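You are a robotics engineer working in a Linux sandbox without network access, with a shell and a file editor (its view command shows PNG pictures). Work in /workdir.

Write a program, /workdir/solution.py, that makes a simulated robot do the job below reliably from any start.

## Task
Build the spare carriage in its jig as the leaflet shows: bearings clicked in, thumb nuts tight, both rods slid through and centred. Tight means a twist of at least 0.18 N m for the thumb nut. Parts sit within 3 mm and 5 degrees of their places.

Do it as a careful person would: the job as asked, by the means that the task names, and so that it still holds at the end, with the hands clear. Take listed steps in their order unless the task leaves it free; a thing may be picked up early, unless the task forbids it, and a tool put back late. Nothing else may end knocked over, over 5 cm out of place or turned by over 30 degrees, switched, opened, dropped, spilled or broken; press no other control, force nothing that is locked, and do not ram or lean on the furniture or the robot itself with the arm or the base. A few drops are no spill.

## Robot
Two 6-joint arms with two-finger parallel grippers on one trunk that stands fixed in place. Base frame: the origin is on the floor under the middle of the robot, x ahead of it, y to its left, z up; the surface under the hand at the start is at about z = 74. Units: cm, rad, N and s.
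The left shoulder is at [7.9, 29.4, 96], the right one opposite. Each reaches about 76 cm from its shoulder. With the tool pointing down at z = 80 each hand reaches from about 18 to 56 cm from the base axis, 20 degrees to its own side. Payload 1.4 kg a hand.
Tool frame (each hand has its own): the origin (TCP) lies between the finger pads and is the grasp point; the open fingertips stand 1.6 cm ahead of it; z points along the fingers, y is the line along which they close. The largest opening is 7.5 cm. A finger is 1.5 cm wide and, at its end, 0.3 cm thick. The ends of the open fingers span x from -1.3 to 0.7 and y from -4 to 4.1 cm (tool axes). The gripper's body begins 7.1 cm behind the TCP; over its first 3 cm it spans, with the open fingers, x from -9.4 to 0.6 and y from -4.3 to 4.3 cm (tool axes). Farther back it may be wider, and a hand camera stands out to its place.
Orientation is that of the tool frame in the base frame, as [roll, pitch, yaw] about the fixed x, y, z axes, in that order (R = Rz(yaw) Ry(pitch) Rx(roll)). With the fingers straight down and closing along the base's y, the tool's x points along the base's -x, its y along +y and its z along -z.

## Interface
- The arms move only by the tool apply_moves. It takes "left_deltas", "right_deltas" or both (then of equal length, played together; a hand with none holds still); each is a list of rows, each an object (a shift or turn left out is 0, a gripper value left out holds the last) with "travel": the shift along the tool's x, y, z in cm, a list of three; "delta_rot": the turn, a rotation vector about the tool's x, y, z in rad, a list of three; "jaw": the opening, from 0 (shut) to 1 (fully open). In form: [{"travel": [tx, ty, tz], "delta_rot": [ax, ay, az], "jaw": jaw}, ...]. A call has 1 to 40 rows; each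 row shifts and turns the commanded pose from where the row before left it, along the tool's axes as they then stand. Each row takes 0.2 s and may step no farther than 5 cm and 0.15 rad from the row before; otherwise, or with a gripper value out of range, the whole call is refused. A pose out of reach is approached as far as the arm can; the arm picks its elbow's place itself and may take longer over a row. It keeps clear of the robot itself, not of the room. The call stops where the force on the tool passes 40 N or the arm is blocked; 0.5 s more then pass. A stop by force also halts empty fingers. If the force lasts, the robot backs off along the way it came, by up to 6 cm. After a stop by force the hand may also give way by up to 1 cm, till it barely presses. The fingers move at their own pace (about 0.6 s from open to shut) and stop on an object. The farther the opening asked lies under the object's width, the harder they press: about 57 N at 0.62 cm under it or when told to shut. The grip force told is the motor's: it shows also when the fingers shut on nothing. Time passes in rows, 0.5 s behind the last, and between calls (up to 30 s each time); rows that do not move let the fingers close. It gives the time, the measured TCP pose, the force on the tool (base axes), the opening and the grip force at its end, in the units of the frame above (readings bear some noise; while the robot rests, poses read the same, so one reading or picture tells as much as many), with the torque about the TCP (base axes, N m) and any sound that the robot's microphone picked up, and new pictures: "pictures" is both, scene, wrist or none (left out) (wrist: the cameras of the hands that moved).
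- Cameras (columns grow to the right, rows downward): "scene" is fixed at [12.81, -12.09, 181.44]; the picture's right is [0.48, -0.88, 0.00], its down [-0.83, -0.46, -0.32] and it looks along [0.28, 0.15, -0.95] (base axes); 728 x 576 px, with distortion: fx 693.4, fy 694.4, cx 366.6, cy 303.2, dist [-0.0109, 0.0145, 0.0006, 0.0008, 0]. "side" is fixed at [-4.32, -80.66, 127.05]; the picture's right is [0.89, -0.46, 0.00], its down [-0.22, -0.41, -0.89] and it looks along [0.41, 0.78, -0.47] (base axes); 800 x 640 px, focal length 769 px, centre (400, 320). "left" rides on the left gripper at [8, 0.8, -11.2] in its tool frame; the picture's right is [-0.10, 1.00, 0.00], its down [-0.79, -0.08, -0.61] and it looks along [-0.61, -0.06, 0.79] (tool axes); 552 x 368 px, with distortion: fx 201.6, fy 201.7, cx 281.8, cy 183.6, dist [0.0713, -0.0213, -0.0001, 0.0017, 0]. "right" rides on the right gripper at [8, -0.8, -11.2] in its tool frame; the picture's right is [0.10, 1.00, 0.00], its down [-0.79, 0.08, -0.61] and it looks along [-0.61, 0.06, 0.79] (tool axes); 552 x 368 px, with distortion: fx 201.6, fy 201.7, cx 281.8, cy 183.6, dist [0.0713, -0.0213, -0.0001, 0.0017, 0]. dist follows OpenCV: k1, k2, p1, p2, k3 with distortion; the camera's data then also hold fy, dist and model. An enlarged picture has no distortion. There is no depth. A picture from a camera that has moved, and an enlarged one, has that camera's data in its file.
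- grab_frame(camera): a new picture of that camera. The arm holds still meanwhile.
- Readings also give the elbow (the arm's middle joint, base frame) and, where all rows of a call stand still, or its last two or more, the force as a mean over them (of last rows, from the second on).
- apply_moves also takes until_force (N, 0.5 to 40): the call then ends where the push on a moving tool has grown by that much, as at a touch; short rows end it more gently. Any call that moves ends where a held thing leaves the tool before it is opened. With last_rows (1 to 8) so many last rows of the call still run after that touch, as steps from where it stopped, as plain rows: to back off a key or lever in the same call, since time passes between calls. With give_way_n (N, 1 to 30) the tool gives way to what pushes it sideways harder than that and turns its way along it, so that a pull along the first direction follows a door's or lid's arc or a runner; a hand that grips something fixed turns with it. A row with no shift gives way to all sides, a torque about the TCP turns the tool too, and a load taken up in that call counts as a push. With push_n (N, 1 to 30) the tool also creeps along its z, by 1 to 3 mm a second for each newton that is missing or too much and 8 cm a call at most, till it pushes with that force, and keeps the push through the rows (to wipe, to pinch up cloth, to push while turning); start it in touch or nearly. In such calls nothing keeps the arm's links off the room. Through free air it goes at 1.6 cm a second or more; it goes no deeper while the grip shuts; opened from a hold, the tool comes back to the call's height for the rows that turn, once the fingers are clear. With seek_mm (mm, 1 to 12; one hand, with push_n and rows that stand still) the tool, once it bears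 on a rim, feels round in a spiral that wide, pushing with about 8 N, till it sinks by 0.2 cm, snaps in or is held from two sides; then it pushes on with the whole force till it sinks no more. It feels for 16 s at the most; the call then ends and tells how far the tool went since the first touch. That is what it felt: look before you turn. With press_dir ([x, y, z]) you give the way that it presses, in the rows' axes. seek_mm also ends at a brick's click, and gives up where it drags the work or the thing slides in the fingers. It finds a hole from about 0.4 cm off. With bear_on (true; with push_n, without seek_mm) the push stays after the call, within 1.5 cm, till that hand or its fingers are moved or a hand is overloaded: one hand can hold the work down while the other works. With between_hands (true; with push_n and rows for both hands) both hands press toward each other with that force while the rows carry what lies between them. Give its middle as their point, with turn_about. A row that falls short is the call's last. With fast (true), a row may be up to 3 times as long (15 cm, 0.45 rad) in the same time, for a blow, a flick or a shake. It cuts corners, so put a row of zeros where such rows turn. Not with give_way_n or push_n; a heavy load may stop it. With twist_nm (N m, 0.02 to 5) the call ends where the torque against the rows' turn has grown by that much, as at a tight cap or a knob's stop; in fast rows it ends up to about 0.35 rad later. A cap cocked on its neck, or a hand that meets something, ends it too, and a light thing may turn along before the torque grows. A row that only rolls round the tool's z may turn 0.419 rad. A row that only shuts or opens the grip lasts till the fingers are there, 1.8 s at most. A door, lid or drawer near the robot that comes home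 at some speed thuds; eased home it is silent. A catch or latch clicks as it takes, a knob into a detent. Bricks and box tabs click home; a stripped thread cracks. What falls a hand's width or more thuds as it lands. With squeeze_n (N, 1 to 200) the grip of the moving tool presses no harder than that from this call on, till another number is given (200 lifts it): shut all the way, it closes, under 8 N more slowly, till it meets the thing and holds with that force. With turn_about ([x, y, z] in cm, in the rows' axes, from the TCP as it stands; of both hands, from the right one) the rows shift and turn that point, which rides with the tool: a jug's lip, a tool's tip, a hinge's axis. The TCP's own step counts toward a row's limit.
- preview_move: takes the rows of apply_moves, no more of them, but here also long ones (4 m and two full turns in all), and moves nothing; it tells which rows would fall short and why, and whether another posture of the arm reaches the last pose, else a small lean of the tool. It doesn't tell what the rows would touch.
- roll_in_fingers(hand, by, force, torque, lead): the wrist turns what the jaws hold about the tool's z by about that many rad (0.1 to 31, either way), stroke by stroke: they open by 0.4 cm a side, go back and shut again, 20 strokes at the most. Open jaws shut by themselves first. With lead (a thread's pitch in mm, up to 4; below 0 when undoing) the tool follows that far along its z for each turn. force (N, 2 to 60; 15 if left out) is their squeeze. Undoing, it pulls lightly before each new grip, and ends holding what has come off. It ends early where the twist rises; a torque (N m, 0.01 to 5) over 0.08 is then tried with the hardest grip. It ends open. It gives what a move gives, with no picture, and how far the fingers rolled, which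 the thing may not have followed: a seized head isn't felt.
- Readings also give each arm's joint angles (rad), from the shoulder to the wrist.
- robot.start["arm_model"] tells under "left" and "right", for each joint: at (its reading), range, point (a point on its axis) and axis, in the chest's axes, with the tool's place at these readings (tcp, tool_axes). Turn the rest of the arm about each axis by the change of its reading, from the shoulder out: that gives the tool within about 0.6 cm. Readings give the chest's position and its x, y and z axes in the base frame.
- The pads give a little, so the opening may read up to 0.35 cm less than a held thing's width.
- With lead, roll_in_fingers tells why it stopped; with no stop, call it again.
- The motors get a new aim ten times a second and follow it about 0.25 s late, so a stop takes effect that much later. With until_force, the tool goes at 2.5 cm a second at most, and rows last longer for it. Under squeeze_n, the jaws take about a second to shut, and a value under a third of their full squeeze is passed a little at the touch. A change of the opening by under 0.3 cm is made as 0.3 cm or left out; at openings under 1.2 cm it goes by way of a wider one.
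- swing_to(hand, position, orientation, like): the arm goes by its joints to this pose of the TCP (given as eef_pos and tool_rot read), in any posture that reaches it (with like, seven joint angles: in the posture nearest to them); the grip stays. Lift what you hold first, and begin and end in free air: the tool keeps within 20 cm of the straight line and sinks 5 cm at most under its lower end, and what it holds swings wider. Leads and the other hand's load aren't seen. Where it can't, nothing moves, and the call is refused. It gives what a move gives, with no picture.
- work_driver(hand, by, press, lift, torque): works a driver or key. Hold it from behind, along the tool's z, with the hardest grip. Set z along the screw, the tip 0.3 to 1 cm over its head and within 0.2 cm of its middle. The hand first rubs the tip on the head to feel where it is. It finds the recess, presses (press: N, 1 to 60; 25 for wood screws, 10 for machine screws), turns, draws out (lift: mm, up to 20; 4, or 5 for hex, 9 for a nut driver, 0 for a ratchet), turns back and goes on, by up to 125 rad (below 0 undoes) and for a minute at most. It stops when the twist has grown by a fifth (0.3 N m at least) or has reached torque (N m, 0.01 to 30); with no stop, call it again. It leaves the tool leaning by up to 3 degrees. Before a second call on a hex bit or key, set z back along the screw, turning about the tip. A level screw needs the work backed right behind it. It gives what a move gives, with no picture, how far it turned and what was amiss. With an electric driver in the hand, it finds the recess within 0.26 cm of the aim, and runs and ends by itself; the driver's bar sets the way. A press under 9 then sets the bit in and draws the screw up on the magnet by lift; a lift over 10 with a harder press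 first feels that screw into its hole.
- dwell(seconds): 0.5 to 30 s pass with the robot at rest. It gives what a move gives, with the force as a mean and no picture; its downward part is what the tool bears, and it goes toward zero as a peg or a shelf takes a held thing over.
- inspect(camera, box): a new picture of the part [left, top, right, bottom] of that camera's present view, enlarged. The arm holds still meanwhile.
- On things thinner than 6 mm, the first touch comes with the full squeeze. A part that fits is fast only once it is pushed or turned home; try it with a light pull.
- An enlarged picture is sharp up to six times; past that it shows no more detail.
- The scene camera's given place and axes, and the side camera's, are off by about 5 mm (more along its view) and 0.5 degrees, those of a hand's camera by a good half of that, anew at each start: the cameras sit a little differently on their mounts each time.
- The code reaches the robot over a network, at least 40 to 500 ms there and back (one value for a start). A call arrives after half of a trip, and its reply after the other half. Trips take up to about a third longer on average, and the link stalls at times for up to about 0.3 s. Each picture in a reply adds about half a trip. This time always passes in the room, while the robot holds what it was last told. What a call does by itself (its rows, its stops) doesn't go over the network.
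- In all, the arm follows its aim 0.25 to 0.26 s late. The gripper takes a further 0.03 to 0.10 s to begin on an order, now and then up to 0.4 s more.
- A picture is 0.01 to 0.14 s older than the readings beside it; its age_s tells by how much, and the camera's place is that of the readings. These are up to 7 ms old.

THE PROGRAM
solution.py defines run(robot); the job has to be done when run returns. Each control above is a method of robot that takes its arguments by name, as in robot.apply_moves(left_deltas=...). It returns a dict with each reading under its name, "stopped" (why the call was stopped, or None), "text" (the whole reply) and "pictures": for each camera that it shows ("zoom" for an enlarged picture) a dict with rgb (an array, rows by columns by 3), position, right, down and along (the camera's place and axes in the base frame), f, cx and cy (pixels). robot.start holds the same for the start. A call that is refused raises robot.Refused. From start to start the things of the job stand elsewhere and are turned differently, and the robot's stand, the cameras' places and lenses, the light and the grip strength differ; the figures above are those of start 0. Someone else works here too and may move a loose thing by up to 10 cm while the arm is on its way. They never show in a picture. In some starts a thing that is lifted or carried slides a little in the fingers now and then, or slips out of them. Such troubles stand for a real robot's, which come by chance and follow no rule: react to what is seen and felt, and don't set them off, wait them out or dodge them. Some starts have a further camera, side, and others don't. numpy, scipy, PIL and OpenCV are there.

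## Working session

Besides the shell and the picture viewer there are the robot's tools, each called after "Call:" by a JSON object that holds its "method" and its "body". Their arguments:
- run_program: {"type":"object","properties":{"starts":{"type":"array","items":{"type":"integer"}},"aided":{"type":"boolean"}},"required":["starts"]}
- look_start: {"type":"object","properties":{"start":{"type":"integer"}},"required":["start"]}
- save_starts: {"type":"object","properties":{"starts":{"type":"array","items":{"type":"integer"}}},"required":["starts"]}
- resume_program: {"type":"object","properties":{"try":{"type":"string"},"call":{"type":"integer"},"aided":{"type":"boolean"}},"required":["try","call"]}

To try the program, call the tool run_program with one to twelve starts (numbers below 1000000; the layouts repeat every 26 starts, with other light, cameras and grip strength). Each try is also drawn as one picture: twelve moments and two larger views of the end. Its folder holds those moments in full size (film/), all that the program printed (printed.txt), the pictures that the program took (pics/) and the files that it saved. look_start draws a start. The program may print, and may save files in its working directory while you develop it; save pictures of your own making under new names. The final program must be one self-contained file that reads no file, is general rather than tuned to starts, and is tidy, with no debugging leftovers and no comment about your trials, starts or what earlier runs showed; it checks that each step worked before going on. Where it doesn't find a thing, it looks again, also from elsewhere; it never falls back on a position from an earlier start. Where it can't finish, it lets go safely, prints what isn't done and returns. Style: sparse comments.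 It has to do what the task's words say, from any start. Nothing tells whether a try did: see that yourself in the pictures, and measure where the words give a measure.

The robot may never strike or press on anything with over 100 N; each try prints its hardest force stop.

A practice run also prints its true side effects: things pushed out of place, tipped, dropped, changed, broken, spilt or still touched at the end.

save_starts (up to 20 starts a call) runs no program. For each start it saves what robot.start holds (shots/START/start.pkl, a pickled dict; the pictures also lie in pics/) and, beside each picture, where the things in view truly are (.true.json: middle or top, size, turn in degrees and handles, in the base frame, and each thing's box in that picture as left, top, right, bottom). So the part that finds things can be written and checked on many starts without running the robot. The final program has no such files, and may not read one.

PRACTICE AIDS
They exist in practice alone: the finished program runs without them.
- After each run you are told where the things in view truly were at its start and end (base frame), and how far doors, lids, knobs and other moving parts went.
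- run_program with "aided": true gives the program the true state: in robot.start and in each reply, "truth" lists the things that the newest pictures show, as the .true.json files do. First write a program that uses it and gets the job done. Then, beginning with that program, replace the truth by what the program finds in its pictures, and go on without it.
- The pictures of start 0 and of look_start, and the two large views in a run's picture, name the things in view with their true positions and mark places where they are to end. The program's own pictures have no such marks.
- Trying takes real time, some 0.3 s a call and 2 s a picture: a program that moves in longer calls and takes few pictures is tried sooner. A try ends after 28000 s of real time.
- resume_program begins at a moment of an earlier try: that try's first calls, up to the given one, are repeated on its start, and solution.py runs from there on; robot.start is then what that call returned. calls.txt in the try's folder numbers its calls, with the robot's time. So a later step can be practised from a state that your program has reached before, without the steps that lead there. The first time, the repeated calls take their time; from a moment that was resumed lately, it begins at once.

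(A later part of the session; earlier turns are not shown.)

```bash
cd /workdir && cat src/c_models.py exp/dbg0.py exp/full1.py tools/lg.sh tools/show2.py tools/show.py tools/ed.py
```

```text
# ---------------------------------------------------------------- the things

# Carriage axes: origin in the middle of the base plate's top, the rods along y.
DECK = TABLE + 2.3
ALONG = about(vec(0, 1, 0))
CORNERS = [(1, 1), (1, -1), (-1, 1), (-1, -1)]
CLIPS = [vec(4.2 * sx, 3.6 * sy, 1.05) for sx, sy in CORNERS]
PINS = [vec(1.3 * sx, 1.7 * sy, 1.9) for sx, sy in CORNERS]
STUDS = [vec(0, 4.8 * sy, 3.6) for sy in (1, -1)]


def disc(radius, z, material, x=0.0, y=0.0):
    return cylinder(radius, z - 0.002, z + 0.002, ANY, material, n=16, x=x, y=y)


def jig_solids():
    label = prism(oblong(-7.36, 0, 0.01, 3.7), -1.95, -0.85, SKIP)
    stand = [prism(oblong(0, 0, 7.35, 7.9), -2.3, -0.5, WOOD), label]
    plate = [prism(oblong(0, 0, 5.6, 6.2, 0.4), -0.5, 0, DARK, GOLD)]
    for (sx, sy), (x, y, _), (px, py, top) in zip(CORNERS, CLIPS, PINS):
        stand += [prism(oblong(6.12 * sx, 1.4 * sy, 0.47, 0.59), -0.5, -0.07, DARK),
                  prism(oblong(2.4 * sx, 6.71 * sy, 0.99, 0.46), -0.5, -0.07, DARK)]
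        plate += [prism(oblong(x, y, 1.1, 1.55), 0, 0.3, DARK),
                  cylinder(0.45, 0, 0.3, STEEL, n=12, x=px, y=py),
                  cylinder(0.25, 0.3, top - 0.18, STEEL, n=12, x=px, y=py),
                  cylinder(0.25, top - 0.18, top, STEEL, n=12, x=px, y=py, top=0.16)]
        for s in (1, -1):
            plate += [prism(oblong(x + 0.96 * s, y, 0.13, 0.5), 0.3, 1.23, DARK),
                      prism(oblong(x, y + 1.4 * s, 0.6, 0.14), 0.3, 0.55, DARK)]
    for x, y, top in STUDS:
        plate += [cylinder(0.3, 0, top - 0.14, STEEL, n=12, y=y),
                  cylinder(0.3, top - 0.14, top, STEEL, n=12, y=y, top=0.21)]
    return stand, plate


STAND, PLATE = jig_solids()
JIG = STAND + PLATE


class Kind:
    """A shape; a round part has its axis along z."""

    def __init__(self, name, solids, radius=0.0, half=0.0, zoom=6.0):
        self.name, self.solids, self.radius, self.half, self.zoom = name, solids, radius, half, zoom
        points = []
        for s in solids:
            step = max(0.22, np.ptp(s.corners, axis=0).max() / 45)
            points += [np.linspace(a, b, 2 + int(norm(b - a) / step)) for a, b in s.corners[s.edges[:, :2]]]
        points = np.vstack(points)
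        self.points = points[np.unique(np.round(points / 0.17), axis=0, return_index=True)[1]]
        self.slabs = [s for s in solids if np.sort(np.ptp(s.corners, axis=0))[1] > 2]

    def extent(self, axis):
        """How far the part reaches below its middle."""
        return self.half * abs(axis[2]) + self.radius * math.hypot(axis[0], axis[1])


class Thing:
    def __init__(self, kind, pose, merit=0.0):
        self.kind, self.pose, self.merit = kind, pose, merit
        self.mounted = False


def blocks(name, material, *boxes):
    return Kind(name, [prism(oblong(*box[:4]), *box[4:], material) for box in boxes])


BEARING = Kind("bearing", [cylinder(0.75, -1.19, 1.19, STEEL), disc(0.57, 1.2, DARK), disc(0.57, -1.2, DARK)], 0.75, 1.2)
IDLER = Kind("idler", [cylinder(0.9, 0.55, 0.7, BLUE, creased=True), cylinder(0.62, -0.55, 0.55, BLUE),
                       cylinder(0.9, -0.7, -0.55, BLUE, creased=True)], 0.9, 0.7)
SPACER = Kind("spacer", [cylinder(0.7, -0.98, 0.98, WHITE, creased=True)], 0.7, 1.0)
NUT = Kind("nut", [cylinder(1.272, -0.21, 0.61, BRASS), cylinder(0.67, -0.65, -0.21, BRASS),
                   disc(0.327, 0.65, ANY), disc(0.327, -0.65, ANY)], 1.3, 0.65, zoom=3.3)
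ROD = Kind("rod", [cylinder(0.4, -9.9, 9.9, STEEL, n=16)]
           + [cylinder(0.4, 9.9 * s, 10 * s, STEEL, WHITE, n=16, top=0.31) for s in (1, -1)], 0.4, 10.0)
COVER = Kind("cover", [prism(oblong(0, 0, 2.5, 6.2, 0.5), -0.25, 0.25, DARK, GOLD)]
             + [disc(0.33, 0.25, DARK, y=y) for y in (4.8, -4.8)])
SMALL = BEARING, IDLER, SPACER, NUT
COUNTS = {BEARING: 4, IDLER: 4, SPACER: 2, COVER: 1, NUT: 2, ROD: 2}
CARRIAGE, HOLDER = Kind("carriage", PLATE), Kind("jig", STAND)
BOARD = Kind("parts board", [prism(oblong(0, 0, 7, 10), 0, 0.8, WOOD)] + [
    solid for y in (-7.2, -2.4, 2.4, 7.2) for peg, ridge in ((4.7, -3.5), (0.1, -5.3))
    for solid in (cylinder(0.2, 0.8, 1.4, STEEL, n=8, x=peg, y=y), prism(oblong(ridge, y, 0.15, 0.6), 0.8, 1.15, WOOD))])
ROD_REST = blocks("rod rest", WOOD, (0, 0, 4, 6, 0, 0.6), *[(0, y, 3.3, 0.6, 0.6, 1.6) for y in (5, -5)],
                  *[(x, y, 0.15, 0.6, 1.6, 2) for y in (5, -5) for x in (-2.8, -1.6, 1.6, 2.8)])
COVER_REST = blocks("cover rest", WOOD, (0, 0, 2.2, 4.5, 0, 0.5), *[(0, y, 2.9, 0.55, 0, 1.4) for y in (3.7, -3.7)])
PLATFORM = blocks("robot's platform", DARK, (0, 0, 16.3, 43.7, 0, 10.8))
LEAFLET = Kind("leaflet", [Solid(*[[(0, y, 0), (17, y, 25.5), (19, y, 0)] for y in (-21.3, 21.3)], WHITE)])

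# Gripper in tool axes. A finger's sections: z, x of its back, y of its inner and its outer face.
OPENING, FRONT, TIP = 7.5, 0.6, vec(0, 0, 1.2)
SECTIONS = [(1.49, -0.65, -0.02, 0.24), (-1.14, -2.81, 0.03, 0.71), (-4.5, -6.44, 0.45, 2.11)]


def finger_solids(width):
    solids = []
    for s in (1, -1):
        rings = [np.array([(x, s * (width / 2 + y), z) for x, y in
                           ((FRONT, inner), (FRONT, outer), (back, outer), (back, inner))])
                 for z, back, inner, outer in SECTIONS]
        solids += [Solid(a, b, DARK) for a, b in zip(rings, rings[1:])]
    return solids + [prism(oblong(-4.4, 0, 5.1, max(4.3, width / 2 + 2.8)), -8.7, -4.5, SKIP)]
import pickle,time,os
np.set_printoptions(precision=2,suppress=True,linewidth=220)
LOG=[];PICS=[];NOW=[0.0,0]
def note(*a):
    LOG.append('%6.0f c%d '%tuple(NOW)+' '.join('%.2f'%x if isinstance(x,float) else str(x) for x in a))
TR=[]
def trace(arm,n):
    r=arm.reply; NOW[0]=r["time"]
    TR.append(dict(t=r['time'],side=arm.side,n=n,q=arm.q.copy(),aim=arm.aim.copy(),way=arm.way.copy(),load=arm.load.copy(),drag=arm.drag.copy(),w=arm.width,g=r[arm.side+'_grasp_force'],F=r[arm.side+'_ft_force'],M=r[arm.side+'_moment'],p=arm.pose().p))
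    extra=[l for l in r['text'].split('\n') if not l.startswith(('left_','right_','time','chest','stops so far')) and 'joints allow' not in l]
    if extra: note('   text',arm.side,' | '.join(extra)[:260])
def keep(arm,pic):
    pic.n=len(PICS)
    PICS.append(dict(t=NOW[0],side=arm.side,rgb=pic.rgb.astype(np.uint8),f=pic.f,c=pic.c,pose=(pic.pose.R,pic.pose.p),links=pic.links,tint=pic.tint,width=arm.width,eye=(arm.eye.R,arm.eye.p),hold=(arm.hold.R,arm.hold.p),held=arm.held and arm.held.kind.name,fits=[]))
def snap(tag,fit,pics):
    for pic in pics:
        PICS[pic.n]['fits'].append(dict(tag=tag,pose=(fit.pose.R,fit.pose.p),support=fit.support,count=fit.count,
            uv=[(o.pic.pixel(fit.pose(o.points)),fit.good[i:i+len(o.points)]) for o,i in zip(fit.outlines,np.cumsum([0]+[len(o.points) for o in fit.outlines])) if o.pic is pic] if fit.count else []))
def dump():
    open('log.txt','w').write('\n'.join(LOG)+'\n'); pickle.dump(dict(pics=PICS,trace=TR),open('log.pkl','wb'))
class Counted:
    def __init__(s,r): s.r=r; s.start=r.start; s.Refused=r.Refused
    def __getattr__(s,n):
        def f(*a,**k):
            NOW[1]+=1; return getattr(s.r,n)(*a,**k)
        return f
def plain(x,job):
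    if isinstance(x,Pose): return ('Pose',x.R,x.p)
    if isinstance(x,Thing): return ('Thing',job.things.index(x))
    if isinstance(x,Arm): return ('Arm',x.side)
    if isinstance(x,Solid): return ('Solid',x.__dict__)
    return x
def unplain(x,job):
    if isinstance(x,tuple) and x and isinstance(x[0],str):
        if x[0]=='Pose': return Pose(x[1],x[2])
        if x[0]=='Thing': return job.things[x[1]]
        if x[0]=='Arm': return getattr(job,x[1])
        if x[0]=='Solid': s=Solid.__new__(Solid); s.__dict__.update(x[1]); return s
    return x
STATES={}
def checkpoint(job,tag,**k):
    note('CHECKPOINT',tag,'call',NOW[1])
    STATES[NOW[1]]=copy.deepcopy(dict(tag=tag,t=NOW[0],extra={a:plain(b,job) for a,b in k.items()},things=[(t.kind.name,t.pose.R,t.pose.p,t.merit,t.mounted) for t in job.things],
        job={a:plain(b,job) for a,b in job.__dict__.items() if a not in('things','arms','left','right')},
        arms=[{a:plain(b,job) for a,b in arm.__dict__.items() if a not in('robot','kin','reply')}|{'base':arm.kin.base} for arm in job.arms]))
    STATES[NOW[1]]['arms']=[a|{'lens':{k:(v if k!='rgb' else np.zeros((368,552,0))) for k,v in a['lens'].items()}} for a in STATES[NOW[1]]['arms']]
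    pickle.dump(STATES,open('states.pkl','wb'))
def restore(robot,S):
    job=Job.__new__(Job); K={k.name:k for k in globals().values() if isinstance(k,Kind)}; job.things=[]
    for n,R,p,m,mo in S['things']:
        t=Thing(K[n],Pose(R,p),m); t.mounted=mo; job.things.append(t)
    job.arms=job.right,job.left=Arm.__new__(Arm),Arm.__new__(Arm)
    for arm,d in zip(job.arms,S['arms']):
        arm.__dict__.update({a:unplain(b,job) for a,b in d.items()}); arm.robot=robot; arm.kin=Kinematics(arm.side,d['base'])
    job.failures=[]; job.__dict__.update({a:unplain(b,job) for a,b in S['job'].items()})
    return job,{a:unplain(b,job) for a,b in S['extra'].items()}
RESUME=None
def run(robot):
    import traceback
    robot=Counted(robot)
    try:
        if RESUME:
            job,extra=restore(robot,RESUME[1]); NOW[:]=RESUME[1]['t'],RESUME[0]
        else: job,extra=Job(robot),{}
        main(job,extra)
    except Exception:
        note(traceback.format_exc()); print(traceback.format_exc().strip().split('\n')[-1],'at %.0f s'%NOW[0])
    finally: dump()
def main(job,extra):
    if not job.jig: job.survey()
    if RESUME:
        job.busy and job.busy.resume()
    for kind,pose in STEPS:
        place=job.jig@pose
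        if not any(t.mounted and t.kind is kind and norm(t.pose.p-place.p)<1 for t in job.things):
            if 'thing' in extra:
                th=extra.pop('thing')
                if {BEARING: job.click, NUT: job.screw_down, ROD: job.centre}.get(kind, job.check)(th,place): th.pose,th.mounted=place,True; continue
            checkpoint(job,kind.name); job.mount(kind,place)
    checkpoint(job,'end'); job.park(job.busy); print('done at %.0f s'%NOW[0])
_trace=trace
def trace(arm,n):
    _trace(arm,n)
    if NOW[0]>3000: raise RuntimeError('too long')
_mount=Job.mount
def mount(self,kind,place):
    try: _mount(self,kind,place)
    except Stuck as e:
        note('STUCK',str(e)); print('STUCK',e,'at %.0f s'%NOW[0]); self.stuck=getattr(self,'stuck',0)+1
        if self.stuck>2: raise
        self.give_up(); self.busy=None
Job.mount=mount
#!/bin/bash
# lg.sh RUN t0 t1 : the log without clutter
grep -v "travel\|  seen \|part \|text [a-z]* stops so far: [0-9]*$" runs/$1*/log.txt | awk -v a=${2:-0} -v b=${3:-99999} '$1>=a && $1<=b' | cut -c1-${4:-170}
import sys,pickle,glob,numpy as np,cv2
from PIL import Image
sys.path.insert(0,'/workdir/tools'); from mont import mont; from show import draw
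ims=[];C={}
for a in sys.argv[1:]:
    r,a=a.split(':')
    if r not in C: C[r]=pickle.load(open(glob.glob('/workdir/runs/*'+r+'*/log.pkl')[-1] if '_' in r else sorted(glob.glob('/workdir/runs/*start'+r+'/log.pkl'))[-1],'rb'))['pics']
    i=int(a.rstrip('n')); im=draw(C[r][i],1,not a.endswith('n')); cv2.putText(im,r+':'+str(i),(5,25),0,0.7,(255,255,0),2); ims.append(Image.fromarray(im))
mont(ims,'/tmp/o.png',2 if len(ims)<=4 else 3,None if len(ims)<=4 else (500,337))
"""show.py RUN out idx... : pictures from log.pkl with the fits drawn"""
import sys,pickle,numpy as np,cv2
from PIL import Image
sys.path.insert(0,'/workdir/tools'); from mont import mont
def draw(e,k=1,dots=True):
    im=cv2.resize((255*(e['rgb']/255)**0.8).astype(np.uint8),None,fx=k,fy=k,interpolation=cv2.INTER_CUBIC)
    for f in e['fits']*dots:
        for uv,good in f['uv']:
            for p,g in zip(uv,good): cv2.circle(im,tuple(np.round((p+.5)*k*16-8).astype(int).tolist()),14,(0,255,0) if g else (255,0,0),-1,cv2.LINE_AA,4)
    return im
if __name__=='__main__':
    import glob
    L=pickle.load(open(glob.glob('/workdir/runs/'+sys.argv[1]+'*/log.pkl')[0],'rb'))['pics']
    if len(sys.argv)==2:
        for i,e in enumerate(L): print(i,round(e['t']),e['side'],round(e['f']),e['rgb'].shape,e['held'],[(f['tag'],round(f['support'],2)) for f in e['fits']])
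    else:
        ims=[]
        for a in sys.argv[2:]:
            i=int(a.rstrip('n')); im=draw(L[i],1,not a.endswith('n')); cv2.putText(im,str(i),(5,25),0,0.8,(255,255,0),2); ims.append(Image.fromarray(im))
        mont(ims,'/tmp/o.png',2 if len(ims)>1 else 1,None if len(ims)<=4 else (690,460))
def sub(f,a,b):
    f='/workdir/src/'+f if '/' not in f else ('/workdir/'+f if f[0]!='/' else f)
    s=open(f).read(); assert s.count(a)==1,(f,s.count(a),a); open(f,'w').write(s.replace(a,b))
def between(f,a,b,new):
    """replace from the start of a up to (not including) b; b=None: to the end"""
    f='/workdir/src/'+f if '/' not in f else ('/workdir/'+f if f[0]!='/' else f)
    s=open(f).read(); assert s.count(a)==1,(f,s.count(a),a); i=s.index(a); j=s.index(b,i+1) if b else len(s)
    open(f,'w').write(s[:i]+new+s[j:])
```

```bash
cd /workdir && tools/lg.sh 022_start4182 600 1010 150 | grep -v "sight\|   text\|feel" | head -120; python tools/show.py 022_start4182 | awk '$2>630 && $2<900' | cut -c1-150 | head -70
```

```text
   611 c427 measure nut 0.99 110 [ 0.05 -0.23 -0.17] [ 0.01 -0.    1.  ]
   611 c427 rake nut [77.66 23.8  74.65] left [ 0.81 -0.34 -0.48] [ 0.39  0.92 -0.  ] [ 2.09 -0.89  0.52] [-5.53  2.34 -0.  ] spare 1.89
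   618 c431   at [0.05 0.05 0.06]
   624 c433   end [0.08 0.38 0.26]
   628 c436 plan nut [72.14 26.13 74.65] [-0.  0.  1.] left margin 1.00 merit 2.46 z [ 0.77  0.   -0.64] y [0. 1. 0.]
   635 c438 plan nut [71.9  25.93 74.65] [-0.  0.  1.] left margin 1.00 merit 2.48 z [ 0.77  0.   -0.64] y [0. 1. 0.]
   638 c441 measure nut 0.93 102 [-0.09 -0.04  0.04] [-0.   -0.01  1.  ]
   644 c446 at grip [-0.01  0.01  0.06]
   646 c447 shut 2.47 of 2.60
   648 c449 held nut 0.97 58 1 [-0.05 -0.01  0.11  0.41 -1.   -0.17] w 2.47
   648 c449 CHECKPOINT held call 449
   651 c451 SETBACK the nut slipped out
   656 c454 plan nut [62.43 14.35 74.65] [0. 0. 1.] left margin 1.00 merit 2.64 z [ 0.56  0.1  -0.82] y [-0.17  0.98  0.  ]
   659 c456 glimpse 0.79 428 [-0.23  0.13  0.07]
   659 c457 measure nut 0.07 106 [0.18 0.06 0.3 ] [-0.02 -0.02  1.  ]
   659 c458 glimpse 0.94 417 [ 0.05 -0.01 -0.12]
   659 c458 plan nut [68.57 26.86 74.65] [0. 0. 1.] left margin 1.00 merit 2.45 z [ 0.68  0.12 -0.72] y [-0.17  0.98  0.  ]
   663 c460 plan nut [68.38 27.31 74.65] [ 0. -0. -1.] left margin None merit -1.19 z [ 0.68  0.39 -0.62] y [-0.5   0.87  0.  ]
   667 c463 measure nut 0.86 105 [-0.17 -0.15 -0.05] [ 0.    0.02 -1.  ]
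   671 c466 at grip [-0.13  0.   -0.04]
   672 c467 shut 2.48 of 2.60
   674 c469 held nut 0.85 65 1 [-0.    0.02  0.06 -0.17  2.04  0.86] w 2.48
   674 c469 stage [39.78 -0.19 76.31] [ 0.71  0.69 -0.1 ]
   693 c475 plan nut [40.62  0.49 75.3 ] [ 0.72  0.7  -0.  ] left margin None merit 2.35 z [-0.2  -0.7  -0.68] y [ 0.96 -0.28  0.  ]
   705 c477 plan nut [40.92  1.   75.44] [0.15 0.81 0.57] left margin 1.00 merit 0.17 z [-0.08 -0.42 -0.91] y [-0.98  0.19  0.  ]
   717 c480 glimpse 0.73 158 [-0.08 -0.23  0.16]
   717 c480 plan nut [40.65  0.93 75.39] [0.7  0.7  0.16] left margin 1.00 merit 1.43 z [-0.09 -0.33 -0.94] y [-0.97  0.26  0.  ]
   721 c483 measure nut 0.69 65 [ 0.05 -0.05  0.25] [0.7  0.7  0.15]
   724 c486 at grip [-0.03  0.02 -0.07]
   726 c487 shut 2.48 of 2.60
   728 c489 held nut 0.37 76 27 [-0.03 -0.06 -0.12  0.64 -2.15 -0.79] w 2.47
   728 c489 CHECKPOINT held call 489
   731 c491 SETBACK the nut slipped out
   736 c494 plan nut [40.09  0.94 75.3 ] [0.26 0.97 0.  ] left margin None merit 3.39 z [-0.2  -0.76 -0.62] y [ 0.97 -0.26  0.  ]
   753 c498 measure nut 0.02 122 [ 0.12  0.05 -0.2 ] [0.25 0.97 0.01]
   753 c499 plan nut [41.32  5.93 74.65] [-0.  0. -1.] left margin None merit -0.82 z [-0.14 -0.78 -0.62] y [ 0.98 -0.17  0.  ]
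   763 c501 glimpse 0.89 121 [ 0.42 -0.06  0.02]
   763 c501 plan nut [40.89  6.35 74.65] [-0.  0. -1.] left margin None merit -0.76 z [-0.14 -0.78 -0.62] y [ 0.98 -0.17  0.  ]
   768 c504 measure nut 0.91 101 [-0.02 -0.17  0.09] [ 0.   -0.01 -1.  ]
   771 c506 at grip [-0.08  0.04 -0.09]
   773 c507 shut 2.48 of 2.60
   775 c509 held nut 0.79 57 1 [-0.07  0.    0.17  0.45  2.09  0.19] w 2.48
   775 c509 stage [39.89 -0.11 76.52] [ 0.7  0.7 -0.1]
   788 c514 plan nut [40.66  0.47 75.3 ] [ 0.71  0.71 -0.  ] left margin None merit 2.39 z [-0.31 -0.66 -0.68] y [ 0.91 -0.43  0.  ]
   800 c516 plan nut [40.71  0.6  75.41] [0.64 0.41 0.64] left margin 1.00 merit 0.69 z [ 0.15  0.09 -0.98] y [-0.54  0.84  0.  ]
   810 c518 plan nut [40.67  0.56 75.17] [0.19 0.41 0.89] left margin 1.00 merit 2.21 z [ 0.12  0.12 -0.98] y [-0.7   0.71  0.  ]
   815 c521 measure nut 0.69 104 [ 0.06 -0.03  0.1 ] [0.1  0.17 0.98]
   817 c523 at grip [ 0.07 -0.08  0.1 ]
   819 c524 shut 2.50 of 2.60
   821 c526 held nut 0.63 104 27 [  0.05   0.    -0.1    2.51 -24.92  -1.46] w 2.50
   821 c526 stage [40.47  0.53 75.72] [0.04 0.03 1.  ]
   838 c533 plan nut [40.64  0.41 74.65] [0. 0. 1.] left margin 1.00 merit 2.70 z [ 0.2  -0.17 -0.97] y [0.64 0.77 0.  ]
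   842 c535 plan nut [40.6   0.26 74.99] [ 0.21 -0.19  0.96] left margin 1.00 merit 2.49 z [ 0.19 -0.18 -0.97] y [0.68 0.73 0.  ]
   845 c538 measure nut 0.81 101 [-0.06 -0.09 -0.1 ] [ 0.07 -0.01  1.  ]
   851 c543 at grip [ 0.06 -0.03  0.04]
   853 c544 shut 2.44 of 2.60
   855 c546 held nut 0.62 90 27 [ -0.01  -0.     0.06   1.62 -25.02  -0.62] w 2.44
   855 c546 CHECKPOINT held call 546
   859 c549 held nut 0.67 92 1 [ 0.04  0.   -0.06  0.7   0.76 -0.1 ] w 2.44
   861 c552 held nut 0.68 94 1 [ 0.02  0.   -0.02  0.29 -0.    0.19] w 2.44
   861 c552 register 0.81 1324 [-0.01 -0.04 -0.02] [-0.38 -0.05  0.09]
   861 c552 line up [ 0.38 -0.22 -1.03]
   863 c555 held nut 0.69 94 1 [ 0.   -0.   -0.    0.14 -0.11  0.13] w 2.44
   863 c555 register 0.82 1427 [-0.01 -0.02  0.05] [-0.13 -0.05 -0.02]
   863 c555 line up [-0.12  0.05 -0.84]
   886 c560 lined [-0.17  0.07 -0.19]
   901 c569 held nut 0.67 93 1 [ 0.03  0.01 -0.06 -0.68  0.91  0.1 ] w 2.44
   901 c569 register 0.81 1622 [-0.01  0.06  0.02] [ 0.11 -0.11 -0.14]
   901 c569 line up [-1.16  0.67 -1.1 ]
   904 c572 held nut 0.65 97 1 [-0.02  0.    0.02  0.59 -1.18  0.27] w 2.44
   904 c572 register 0.81 1446 [ 0.02  0.01 -0.01] [-0.07  0.06  0.07]
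   904 c572 line up [-0.05  0.06 -1.02]
   911 c577 lined [-0.07  0.04 -0.23]
   926 c586 held nut 0.61 97 1 [ 0.01  0.   -0.03 -0.41  0.8   0.25] w 2.44
   926 c586 register 0.78 1600 [-0.06 -0.09 -0.01] [-0.05  0.03 -0.01]
   926 c586 line up [-1.06  0.39 -1.61]
   929 c589 held nut 0.65 97 1 [-0.01 -0.    0.01  0.12 -0.57  0.11] w 2.44
   929 c589 register 0.80 1325 [-0.01  0.11 -0.03] [0.05 0.05 0.08]
   929 c589 line up [ 0.01  0.07 -0.83]
   936 c594 lined [-0.04  0.05 -0.2 ]
   958 c604 stage [40.45  0.54 75.69] [0.05 0.01 1.  ]
   970 c609 plan nut [40.02  0.96 74.65] [0. 0. 1.] left margin 1.00 merit 2.76 z [ 0.2  -0.17 -0.97] y [0.64 0.77 0.  ]
   975 c611 plan nut [40.22  0.94 74.93] [ 0.16 -0.16  0.97] left margin 1.00 merit 2.55 z [ 0.18 -0.18 -0.97] y [0.71 0.71 0.  ]
   979 c614 measure nut 0.75 104 [-0.25  0.01  0.44] [0.09 0.01 1.  ]
   988 c620 at grip [-0.03  0.03 -0.09]
   990 c621 shut 2.42 of 2.60
   992 c623 held nut 0.64 90 27 [  0.15  -0.    -0.12   1.99 -18.93  -0.7 ] w 2.42
   992 c623 CHECKPOINT held call 623
   996 c626 held nut 0.66 98 1 [ 0.07  0.01 -0.11  0.59  1.09 -0.09] w 2.42
   999 c629 held nut 0.63 101 1 [ 0.02  0.01 -0.03 -0.18  0.07  0.33] w 2.42
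   999 c629 register 0.75 1561 [-0.01 -0.08  0.07] [-0.27 -0.1  -0.06]
   999 c629 line up [-0.03 -0.05 -1.37]
  1006 c634 lined [-0.1   0.05 -0.3 ]
129 635 left 714 (372, 552, 3) None [('seen', 1.0)]
130 638 left 674 (372, 552, 3) None [('measure', 0.93)]
131 648 left 670 (372, 552, 3) nut [('held', 0.97)]
132 659 left 611 (372, 552, 3) None [('glimpse', 0.79)]
133 659 left 675 (372, 552, 3) None [('measure', 0.07)]
134 659 left 211 (372, 552, 3) None [('glimpse', 0.94), ('seen', 1.0)]
135 663 left 635 (372, 552, 3) None [('seen', 0.85)]
136 667 left 674 (372, 552, 3) None [('measure', 0.86)]
137 674 left 674 (372, 552, 3) nut [('held', 0.85)]
138 705 left 668 (372, 552, 3) None [('seen', 0.54)]
139 717 left 703 (372, 552, 3) None [('glimpse', 0.73), ('seen', 0.83)]
140 721 left 674 (372, 552, 3) None [('measure', 0.69)]
141 728 left 674 (372, 552, 3) nut [('held', 0.37)]
142 753 left 698 (372, 552, 3) None []
143 753 left 675 (372, 552, 3) None [('measure', 0.02)]
144 753 left 211 (372, 552, 3) None [('seen', 0.91)]
145 763 left 662 (372, 552, 3) None [('glimpse', 0.89), ('seen', 0.9)]
146 768 left 670 (372, 552, 3) None [('measure', 0.91)]
147 775 left 674 (372, 552, 3) nut [('held', 0.79)]
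148 800 left 669 (372, 552, 3) None [('seen', 0.68)]
149 810 left 630 (372, 552, 3) None [('seen', 0.74)]
150 815 left 674 (372, 552, 3) None [('measure', 0.69)]
151 821 left 674 (372, 552, 3) nut [('held', 0.63)]
152 842 left 644 (372, 552, 3) None [('seen', 0.78)]
153 845 left 674 (372, 552, 3) None [('measure', 0.81)]
154 855 left 674 (372, 552, 3) nut [('held', 0.62)]
155 859 left 430 (372, 552, 3) nut [('sight', 0.95)]
156 859 left 674 (372, 552, 3) nut [('held', 0.67)]
157 861 left 674 (372, 552, 3) nut [('held', 0.68), ('reg', 0.81)]
158 861 left 601 (372, 552, 3) nut [('reg', 0.81)]
159 863 left 674 (372, 552, 3) nut [('held', 0.69), ('reg', 0.82)]
160 863 left 594 (372, 552, 3) nut [('reg', 0.82)]
```

```bash
cd /workdir && python tools/show2.py 4182:146 4182:147n 4182:148n 4182:149n 4182:150n 4182:151n 4182:153n 4182:154n 4182:154
```

```text
(no output)
```

View /tmp/o.png

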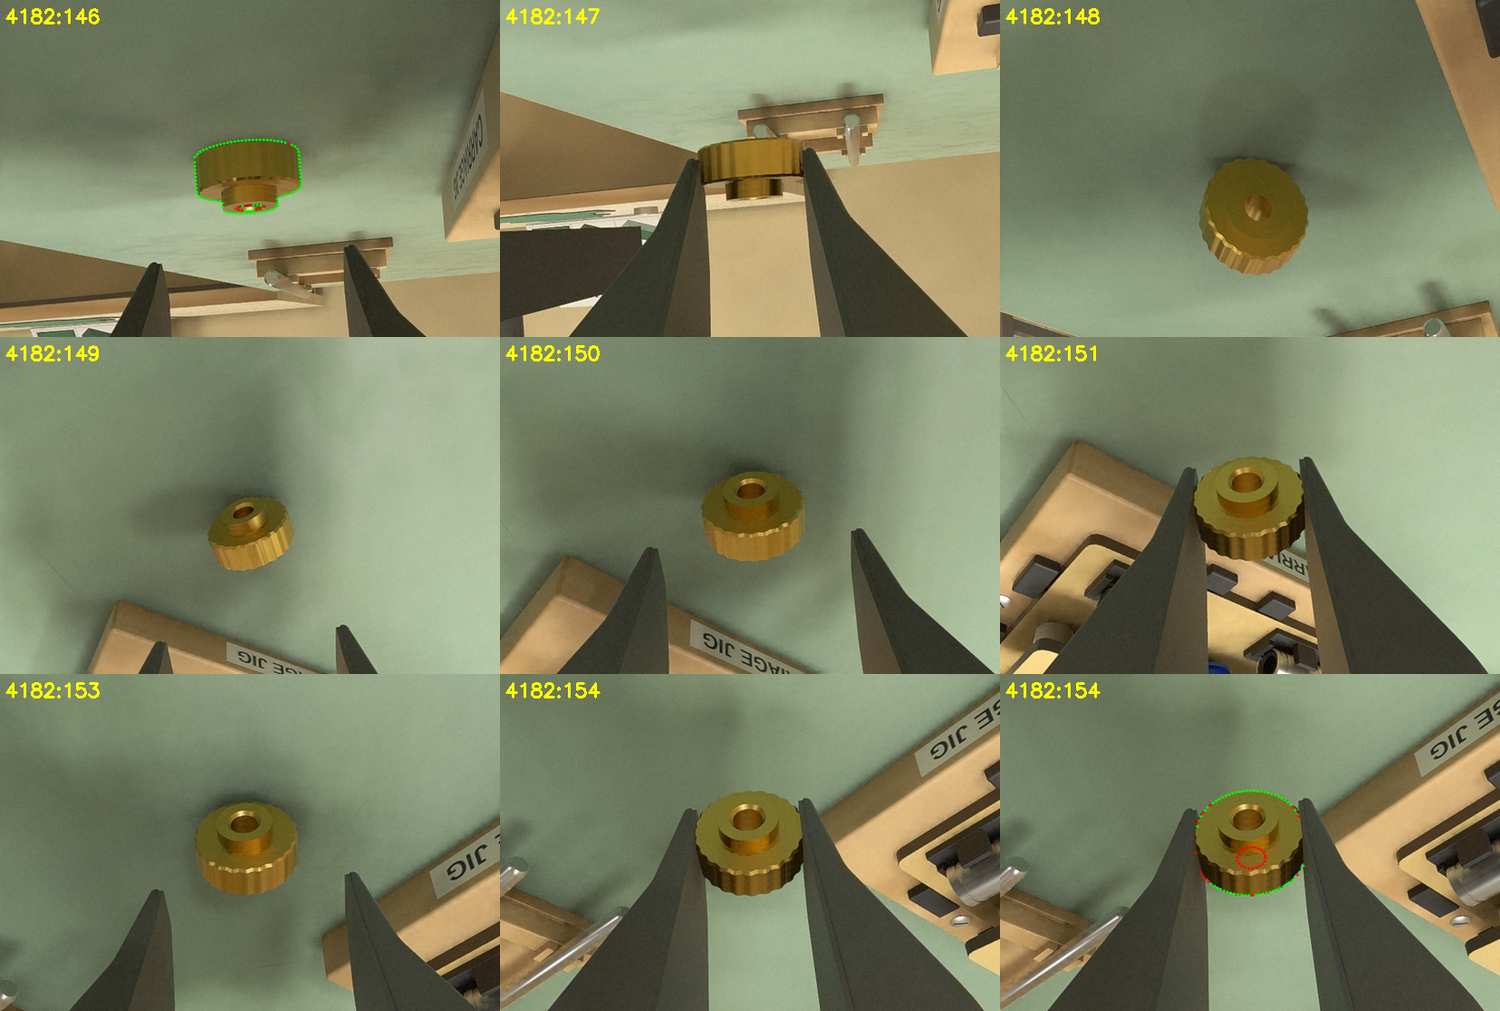

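```bash
cd /workdir && cat src/b_vision.py
```

```text
# ---------------------------------------------------------------- pictures and model fitting

ANY, DARK, GOLD, WOOD, STEEL, BLUE, WHITE, BRASS, SKIP = range(9)
TINT = {DARK: (40, 38, 40), GOLD: (200, 160, 80), WOOD: (200, 150, 95), BLUE: (25, 55, 130),
        WHITE: (200, 195, 180), BRASS: (170, 120, 30), ANY: (130, 150, 115)}


def contrast_table():
    """For two materials, the colour change expected across their border (zero: any change)."""
    table = np.zeros((9, 9, 3), np.float32)
    for a in TINT:
        for b in TINT:
            if a != b and (DARK in (a, b) or not {a, b} & {BRASS, WHITE}):
                table[a, b] = unit(vec(*TINT[b]) - vec(*TINT[a]))
    return table


CONTRAST = contrast_table()


class Picture:
    """An undistorted picture; pose is the camera's (x right, y down, z along the view)."""

    def __init__(self, data):
        self.f, self.c = float(data["f"]), vec(data["cx"], data["cy"])
        rgb = data["rgb"]
        self.h, self.w = rgb.shape[:2]
        if "dist" in data:
            K = np.array([[self.f, 0, self.c[0]], [0, data["fy"], self.c[1]], [0, 0, 1]])
            rgb = cv2.undistort(rgb, K, np.asarray(data["dist"], float), None,
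                                np.array([[self.f, 0, self.c[0]], [0, self.f, self.c[1]], [0, 0, 1]]))
        self.rgb = rgb.astype(np.float32)
        u, _, v = np.linalg.svd(np.array([data["right"], data["down"], data["along"]], float).T)
        self.pose = Pose(u @ v, data["position"])
        self.blurred = {}

    def smooth(self, sigma):
        if sigma not in self.blurred:
            self.blurred[sigma] = cv2.GaussianBlur(self.rgb, (0, 0), sigma)
        return self.blurred[sigma]

    def pixel(self, local):
        return self.f * local[..., :2] / np.maximum(local[..., 2:], 0.5) + self.c

    def project(self, points):
        return self.pixel(self.pose.inv()(points))

    def rays(self, uv):
        n = (np.asarray(uv, float) - self.c) / self.f
        return np.concatenate([n, np.ones_like(n[..., :1])], -1)

    def on_level(self, uv, z):
        d = self.rays(uv) @ self.pose.R.T
        return self.pose.p + d * ((z - self.pose.p[2]) / np.minimum(d[..., 2:], -1e-3))

    def inside(self, uv, margin=0):
        return np.all((uv >= margin) & (uv <= vec(self.w, self.h) - 1 - margin), -1)


def sample(image, uv):
    uv = np.asarray(uv, np.float32)
    flat = uv.reshape(len(uv), -1, 2)
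    out = cv2.remap(image, flat[..., 0], flat[..., 1], cv2.INTER_LINEAR, borderMode=cv2.BORDER_REPLICATE)
    return out.reshape(uv.shape[:-1] + image.shape[2:])


class Solid:
    """A convex solid between two rings of corners."""

    def __init__(self, low, high, side, cap=None, creased=False):
        n = len(low)
        self.corners = np.vstack([low, high]).astype(float)
        self.creased = creased
        c, i = self.corners, np.arange(n)
        j = (i + 1) % n
        cap_normal = lambda r: np.cross(r - r.mean(0), np.roll(r, -1, 0) - r.mean(0)).sum(0)
        normals = np.vstack([np.cross(c[j + n] - c[i], c[i + n] - c[j]), cap_normal(c[:n]), cap_normal(c[n:])])
        normals /= np.linalg.norm(normals, axis=1)[:, None]
        middles = np.vstack([(c[i] + c[j] + c[i + n] + c[j + n]) / 4, c[:n].mean(0), c[n:].mean(0)])
        normals *= np.sign(np.sum(normals * (middles - c.mean(0)), 1))[:, None]
        self.normals, self.offsets = normals, np.sum(normals * middles, 1)
        self.material = np.array([side] * n + [side if cap is None else cap] * 2)
        self.edges = np.vstack([np.c_[i, j, i, i * 0 + n], np.c_[i + n, j + n, i, i * 0 + n + 1],
                                np.c_[j, j + n, i, j]])

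    def placed(self, pose):
        other = copy.copy(self)
        other.corners, other.normals = pose(self.corners), self.normals @ pose.R.T
        other.offsets = self.offsets + other.normals @ pose.p
        return other

    def hit(self, eye, rays):
        slope = rays @ self.normals.T
        t = (self.offsets - self.normals @ eye) / np.where(np.abs(slope) < 1e-9, 1e-9, slope)
        enter = np.where(slope < 0, t, -np.inf)
        face = enter.argmax(1)
        near = enter[np.arange(len(rays)), face]
        far = np.where(slope >= 0, t, np.inf).min(1)
        return np.where((near < far) & (near > 0), near, np.inf), self.material[face]


def prism(outline, z0, z1, side, cap=None, **kw):
    outline = np.asarray(outline, float)
    return Solid(np.c_[outline, np.full(len(outline), z0)], np.c_[outline, np.full(len(outline), z1)], side, cap, **kw)


def oblong(x, y, hx, hy, radius=0.0):
    signs = ((1, 1), (-1, 1), (-1, -1), (1, -1))
    steps = np.linspace(0, math.pi / 2, 4) if radius else [0]
    return np.array([(x + sx * (hx - radius) + radius * math.cos(a + k * math.pi / 2),
                      y + sy * (hy - radius) + radius * math.sin(a + k * math.pi / 2))
                     for k, (sx, sy) in enumerate(signs) for a in steps])


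def ring(radius, z, n=32, x=0.0, y=0.0):
    a = np.arange(n) * 2 * math.pi / n
    r = radius * 2 / (1 + math.cos(math.pi / n))
    return np.c_[x + r * np.cos(a), y + r * np.sin(a), np.full(n, z)]


def cylinder(radius, z0, z1, side, cap=None, n=32, x=0.0, y=0.0, top=None, **kw):
    return Solid(ring(radius, z0, n, x, y), ring(top or radius, z1, n, x, y), side, cap, **kw)


def cast(pic, scene, uv):
    """Depth and material seen at these pixels; scene lists (solids, pose in the camera's axes)."""
    depth, material = np.full(len(uv), np.inf), np.full(len(uv), ANY)
    rays = pic.rays(uv)
    for solids, pose in scene:
        eye = pose.inv().p
        for s in solids:
            local = pose(s.corners)
            if local[:, 2].max() < 0.5:
                continue
            px = pic.pixel(local)
            lo, hi = px.min(0), px.max(0)
            near = np.flatnonzero((uv[:, 0] >= lo[0]) & (uv[:, 0] <= hi[0]) & (uv[:, 1] >= lo[1]) & (uv[:, 1] <= hi[1]))
            if len(near):
                t, m = s.hit(eye, rays[near] @ pose.R)
                nearer = t < depth[near]
                depth[near[nearer]], material[near[nearer]] = t[nearer], m[nearer]
    return depth, material


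class Outline:
    """Points on the borders of a body that a picture should show."""

    def __init__(self, pic, solids, pose, others=(), spacing=4.0, clear=2.5, margin=3):
        eye = pose.inv().p
        a, b, inward, crease = [], [], [], []
        for s in solids:
            front = s.normals @ eye > s.offsets
            v0, v1, f0, f1 = s.edges.T
            rim = front[f0] != front[f1]
            fold = front[f0] & front[f1] & (f1 >= len(s.normals) - 2)
            fold &= (s.material[f0] != s.material[f1]) | s.creased
            keep = (rim | fold) & (s.material[0] != SKIP)
            a.append(s.corners[v0[keep]])
            b.append(s.corners[v1[keep]])
            inward.append(np.tile(s.corners.mean(0), (keep.sum(), 1)))
            crease.append(np.full(keep.sum(), s.creased))
        a, b, inward, crease = map(np.concatenate, (a, b, inward, crease))
        pa, pb = pic.pixel(pose(a)), pic.pixel(pose(b))
        length = np.minimum(np.linalg.norm(pb - pa, axis=1), 2000)
        start = np.r_[0, np.cumsum(length)]
        s = np.arange(spacing / 2, start[-1], spacing)
        e = np.searchsorted(start, s, "right") - 1
        points = a[e] + (b - a)[e] * ((s - start[e]) / length[e])[:, None]
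        local = pose(points)
        uv = pic.pixel(local)
        ok = pic.inside(uv, margin) & (local[:, 2] > 2)
        e, points, local, uv = e[ok], points[ok], local[ok], uv[ok]
        t = pic.pixel(local + 1e-3 * (b - a)[e] @ pose.R.T) - uv
        n = np.c_[t[:, 1], -t[:, 0]] / np.maximum(np.linalg.norm(t, axis=1), 1e-12)[:, None]
        n *= np.where(np.sum(n * (pic.pixel(pose(inward[e])) - uv), 1) > 0, -1, 1)[:, None]
        offsets = vec(-clear, -0.3, 0.3, clear)
        depth, m = cast(pic, [(solids, pose), *others], (uv + offsets[:, None, None] * n).reshape(-1, 2))
        depth, m = depth.reshape(4, -1), m.reshape(4, -1)
        slack = 0.2 + 4 * local[:, 2] / pic.f
        ok = (np.minimum(depth[1], depth[2]) > local[:, 2] - slack) & (np.minimum(depth[1], depth[2]) < local[:, 2] + 1)
        ok &= (m[1] != m[2]) | crease[e]
        ok &= (m[0] == m[1]) & (m[2] == m[3]) & (m[1] != SKIP) & (m[2] != SKIP)
        ok &= ~(np.isin(m[1], (GOLD, WOOD)) & np.isin(m[2], (GOLD, WOOD)))
        self.pic, self.points, self.normals = pic, points[ok], n[ok]
        self.inner, self.outer = m[1][ok], m[2][ok]

    def keep(self, mask):
        self.points, self.normals, self.inner, self.outer = (
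            x[mask] for x in (self.points, self.normals, self.inner, self.outer))
        return self

    def response(self, uv, steps, sigma):
        """Strength of the expected kind of edge at steps along the normals."""
        image, n = self.pic.smooth(sigma), self.normals[:, None]
        at = uv[:, None] + steps[None, :, None] * n
        slope = (sample(image, at + sigma * n) - sample(image, at - sigma * n))
        expected = CONTRAST[self.inner, self.outer]
        size = np.linalg.norm(slope, axis=2)
        along = np.einsum("nsc,nc->ns", slope, expected)
        return np.where(expected.any(1)[:, None], np.maximum(along, 0), size) * self.pic.inside(at, 1)

    def search(self, pose, reach):
        """The nearest strong edge along each normal, and how far it is to be trusted."""
        uv = self.pic.pixel(pose(self.points))
        step = max(0.5, reach / 12)
        steps = np.arange(-reach - step, reach + 1.5 * step, step)
        r = self.response(uv, steps, 1.0 if reach < 8 else 1.8)
        peak = (r[:, 1:-1] >= r[:, :-2]) & (r[:, 1:-1] > r[:, 2:])
        merit = np.sqrt(r[:, 1:-1]) * peak * np.exp(-0.5 * (steps[1:-1] / reach) ** 2)
        k, i = merit.argmax(1) + 1, np.arange(len(uv))
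        left, mid, right = r[i, k - 1], r[i, k], r[i, k + 1]
        shift = steps[k] + step * np.clip(0.5 * (right - left) / np.maximum(2 * mid - left - right, 1e-6), -1, 1)
        trust = np.clip((mid - 4) / 20, 0, 1) * (merit.max(1) > 0)
        return uv + shift[:, None] * self.normals, trust


def stiffness(shift, turn, axes=np.eye(3)):
    """Information matrix of a pose from its spreads (cm, rad) along the columns of axes."""
    W = np.zeros((6, 6))
    W[:3, :3] = axes @ np.diag(np.ones(3) / np.square(shift)) @ axes.T
    W[3:, 3:] = axes @ np.diag(np.ones(3) / np.square(turn)) @ axes.T
    return W


class Fit:
    """Fits a body's pose (camera axes) to the edges in pictures taken from one place."""

    def __init__(self, pics, solids, pose, firmness, others=(), reaches=(10, 5, 2.5), prior=None,
                 choose=None, spacing=4.0):
        prior = prior or pose
        self.pose, self.support, self.count, self.information = pose, 0.0, 0, firmness
        for reach in reaches:
            self.outlines = [Outline(p, solids, self.pose, others, spacing) for p in pics]
            self.outlines = [o for o in (o.keep(choose(o)) if choose else o for o in self.outlines) if len(o.points)]
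            if not self.outlines:
                self.support, self.count = 0.0, 0
                return
            for _ in range(2):
                self.settle([o.search(self.pose, reach) for o in self.outlines], reach, prior, firmness)

    def settle(self, found, reach, prior, firmness):
        trust = np.concatenate([t for _, t in found])
        self.count = len(trust)
        for scale in np.geomspace(reach, max(1.0, reach / 2.5), 4):
            rows, misses = [], []
            for o, (target, _) in zip(self.outlines, found):
                X = self.pose(o.points)
                g = o.pic.f / X[:, 2:] * np.c_[o.normals, -np.sum(o.normals * X[:, :2], 1) / X[:, 2]]
                rows.append(np.c_[g, np.cross(X - self.pose.p, g)])
                misses.append(np.sum((target - o.pic.pixel(X)) * o.normals, 1))
            J, self.miss = np.vstack(rows), np.concatenate(misses)
            self.weight = trust / (1 + (self.miss / scale) ** 2) ** 2
            w = self.weight / (0.25 * scale ** 2 * (1 + self.count / 40))
            self.information = J.T @ (J * w[:, None]) + firmness
            pull = np.r_[prior.p - self.pose.p, rotvec(prior.R @ self.pose.R.T)]
            d = np.linalg.solve(self.information, J.T @ (w * self.miss) + firmness @ pull)
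            self.pose = Pose(rot(d[3:]) @ self.pose.R, self.pose.p + d[:3])
        self.good = (np.abs(self.miss) < 1.3) & (trust > 0.2)
        self.support = float(self.good.mean())


def slide(pic, solids, pose, others, span, choose=None, turns=(0.0,)):
    """Coarse search: turns the camera, by up to span pixels, till the body's outline lies on edges."""
    k = max(1, int(round(span / 24)))
    image = cv2.resize(pic.smooth(0.8 * k), None, fx=1 / k, fy=1 / k, interpolation=cv2.INTER_AREA)
    gx, gy = (cv2.Sobel(image, cv2.CV_32F, dx, 1 - dx, scale=0.25) for dx in (1, 0))
    m = int(span / k) + 1
    pad = lambda g: np.pad(g, ((3 * m, 3 * m), (3 * m, 3 * m), (0, 0)))
    gx, gy = pad(gx), pad(gy)
    o = Outline(pic, solids, pose, others, 5.0, clear=1.0, margin=-span)
    o.keep(choose(o) if choose else np.ones(len(o.points), bool))
    if len(o.points) < 8:
        return pose
    o.keep(np.linspace(0, len(o.points) - 1, min(len(o.points), 220)).astype(int))
    expected = CONTRAST[o.inner, o.outer].astype(float)
    best, middle = (-1.0, pose), unit(pose(o.points).mean(0))
    d = np.arange(-m, m + 1)
    nearness = np.exp(-0.25 * (d[:, None] ** 2 + d ** 2) / m ** 2)
    for turn in turns:
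        turned = pose.turned(turn * middle, np.zeros(3))
        at = np.round((pic.pixel(turned(o.points)) + 0.5) / k - 0.5).astype(int) + 3 * m
        at = np.clip(at, m, np.array(gx.shape[1::-1]) - m - 1)
        total = np.zeros((2 * m + 1, 2 * m + 1))
        for (u, v), n, e in zip(at, o.normals, expected):
            window = np.s_[v - m:v + m + 1, u - m:u + m + 1]
            g = n[0] * gx[window] + n[1] * gy[window]
            total += np.minimum(np.maximum(g @ e, 0) if e.any() else np.linalg.norm(g, axis=2), 40)
        total = cv2.GaussianBlur(total, (0, 0), 0.8) * nearness
        v, u = np.unravel_index(total.argmax(), total.shape)
        if total[v, u] > best[0]:
            aim = unit(pic.rays(pic.pixel(middle * 10) + k * vec(u - m, v - m)))
            best = total[v, u], turned.turned(np.cross(middle, aim), np.zeros(3))
    return best[1]
```

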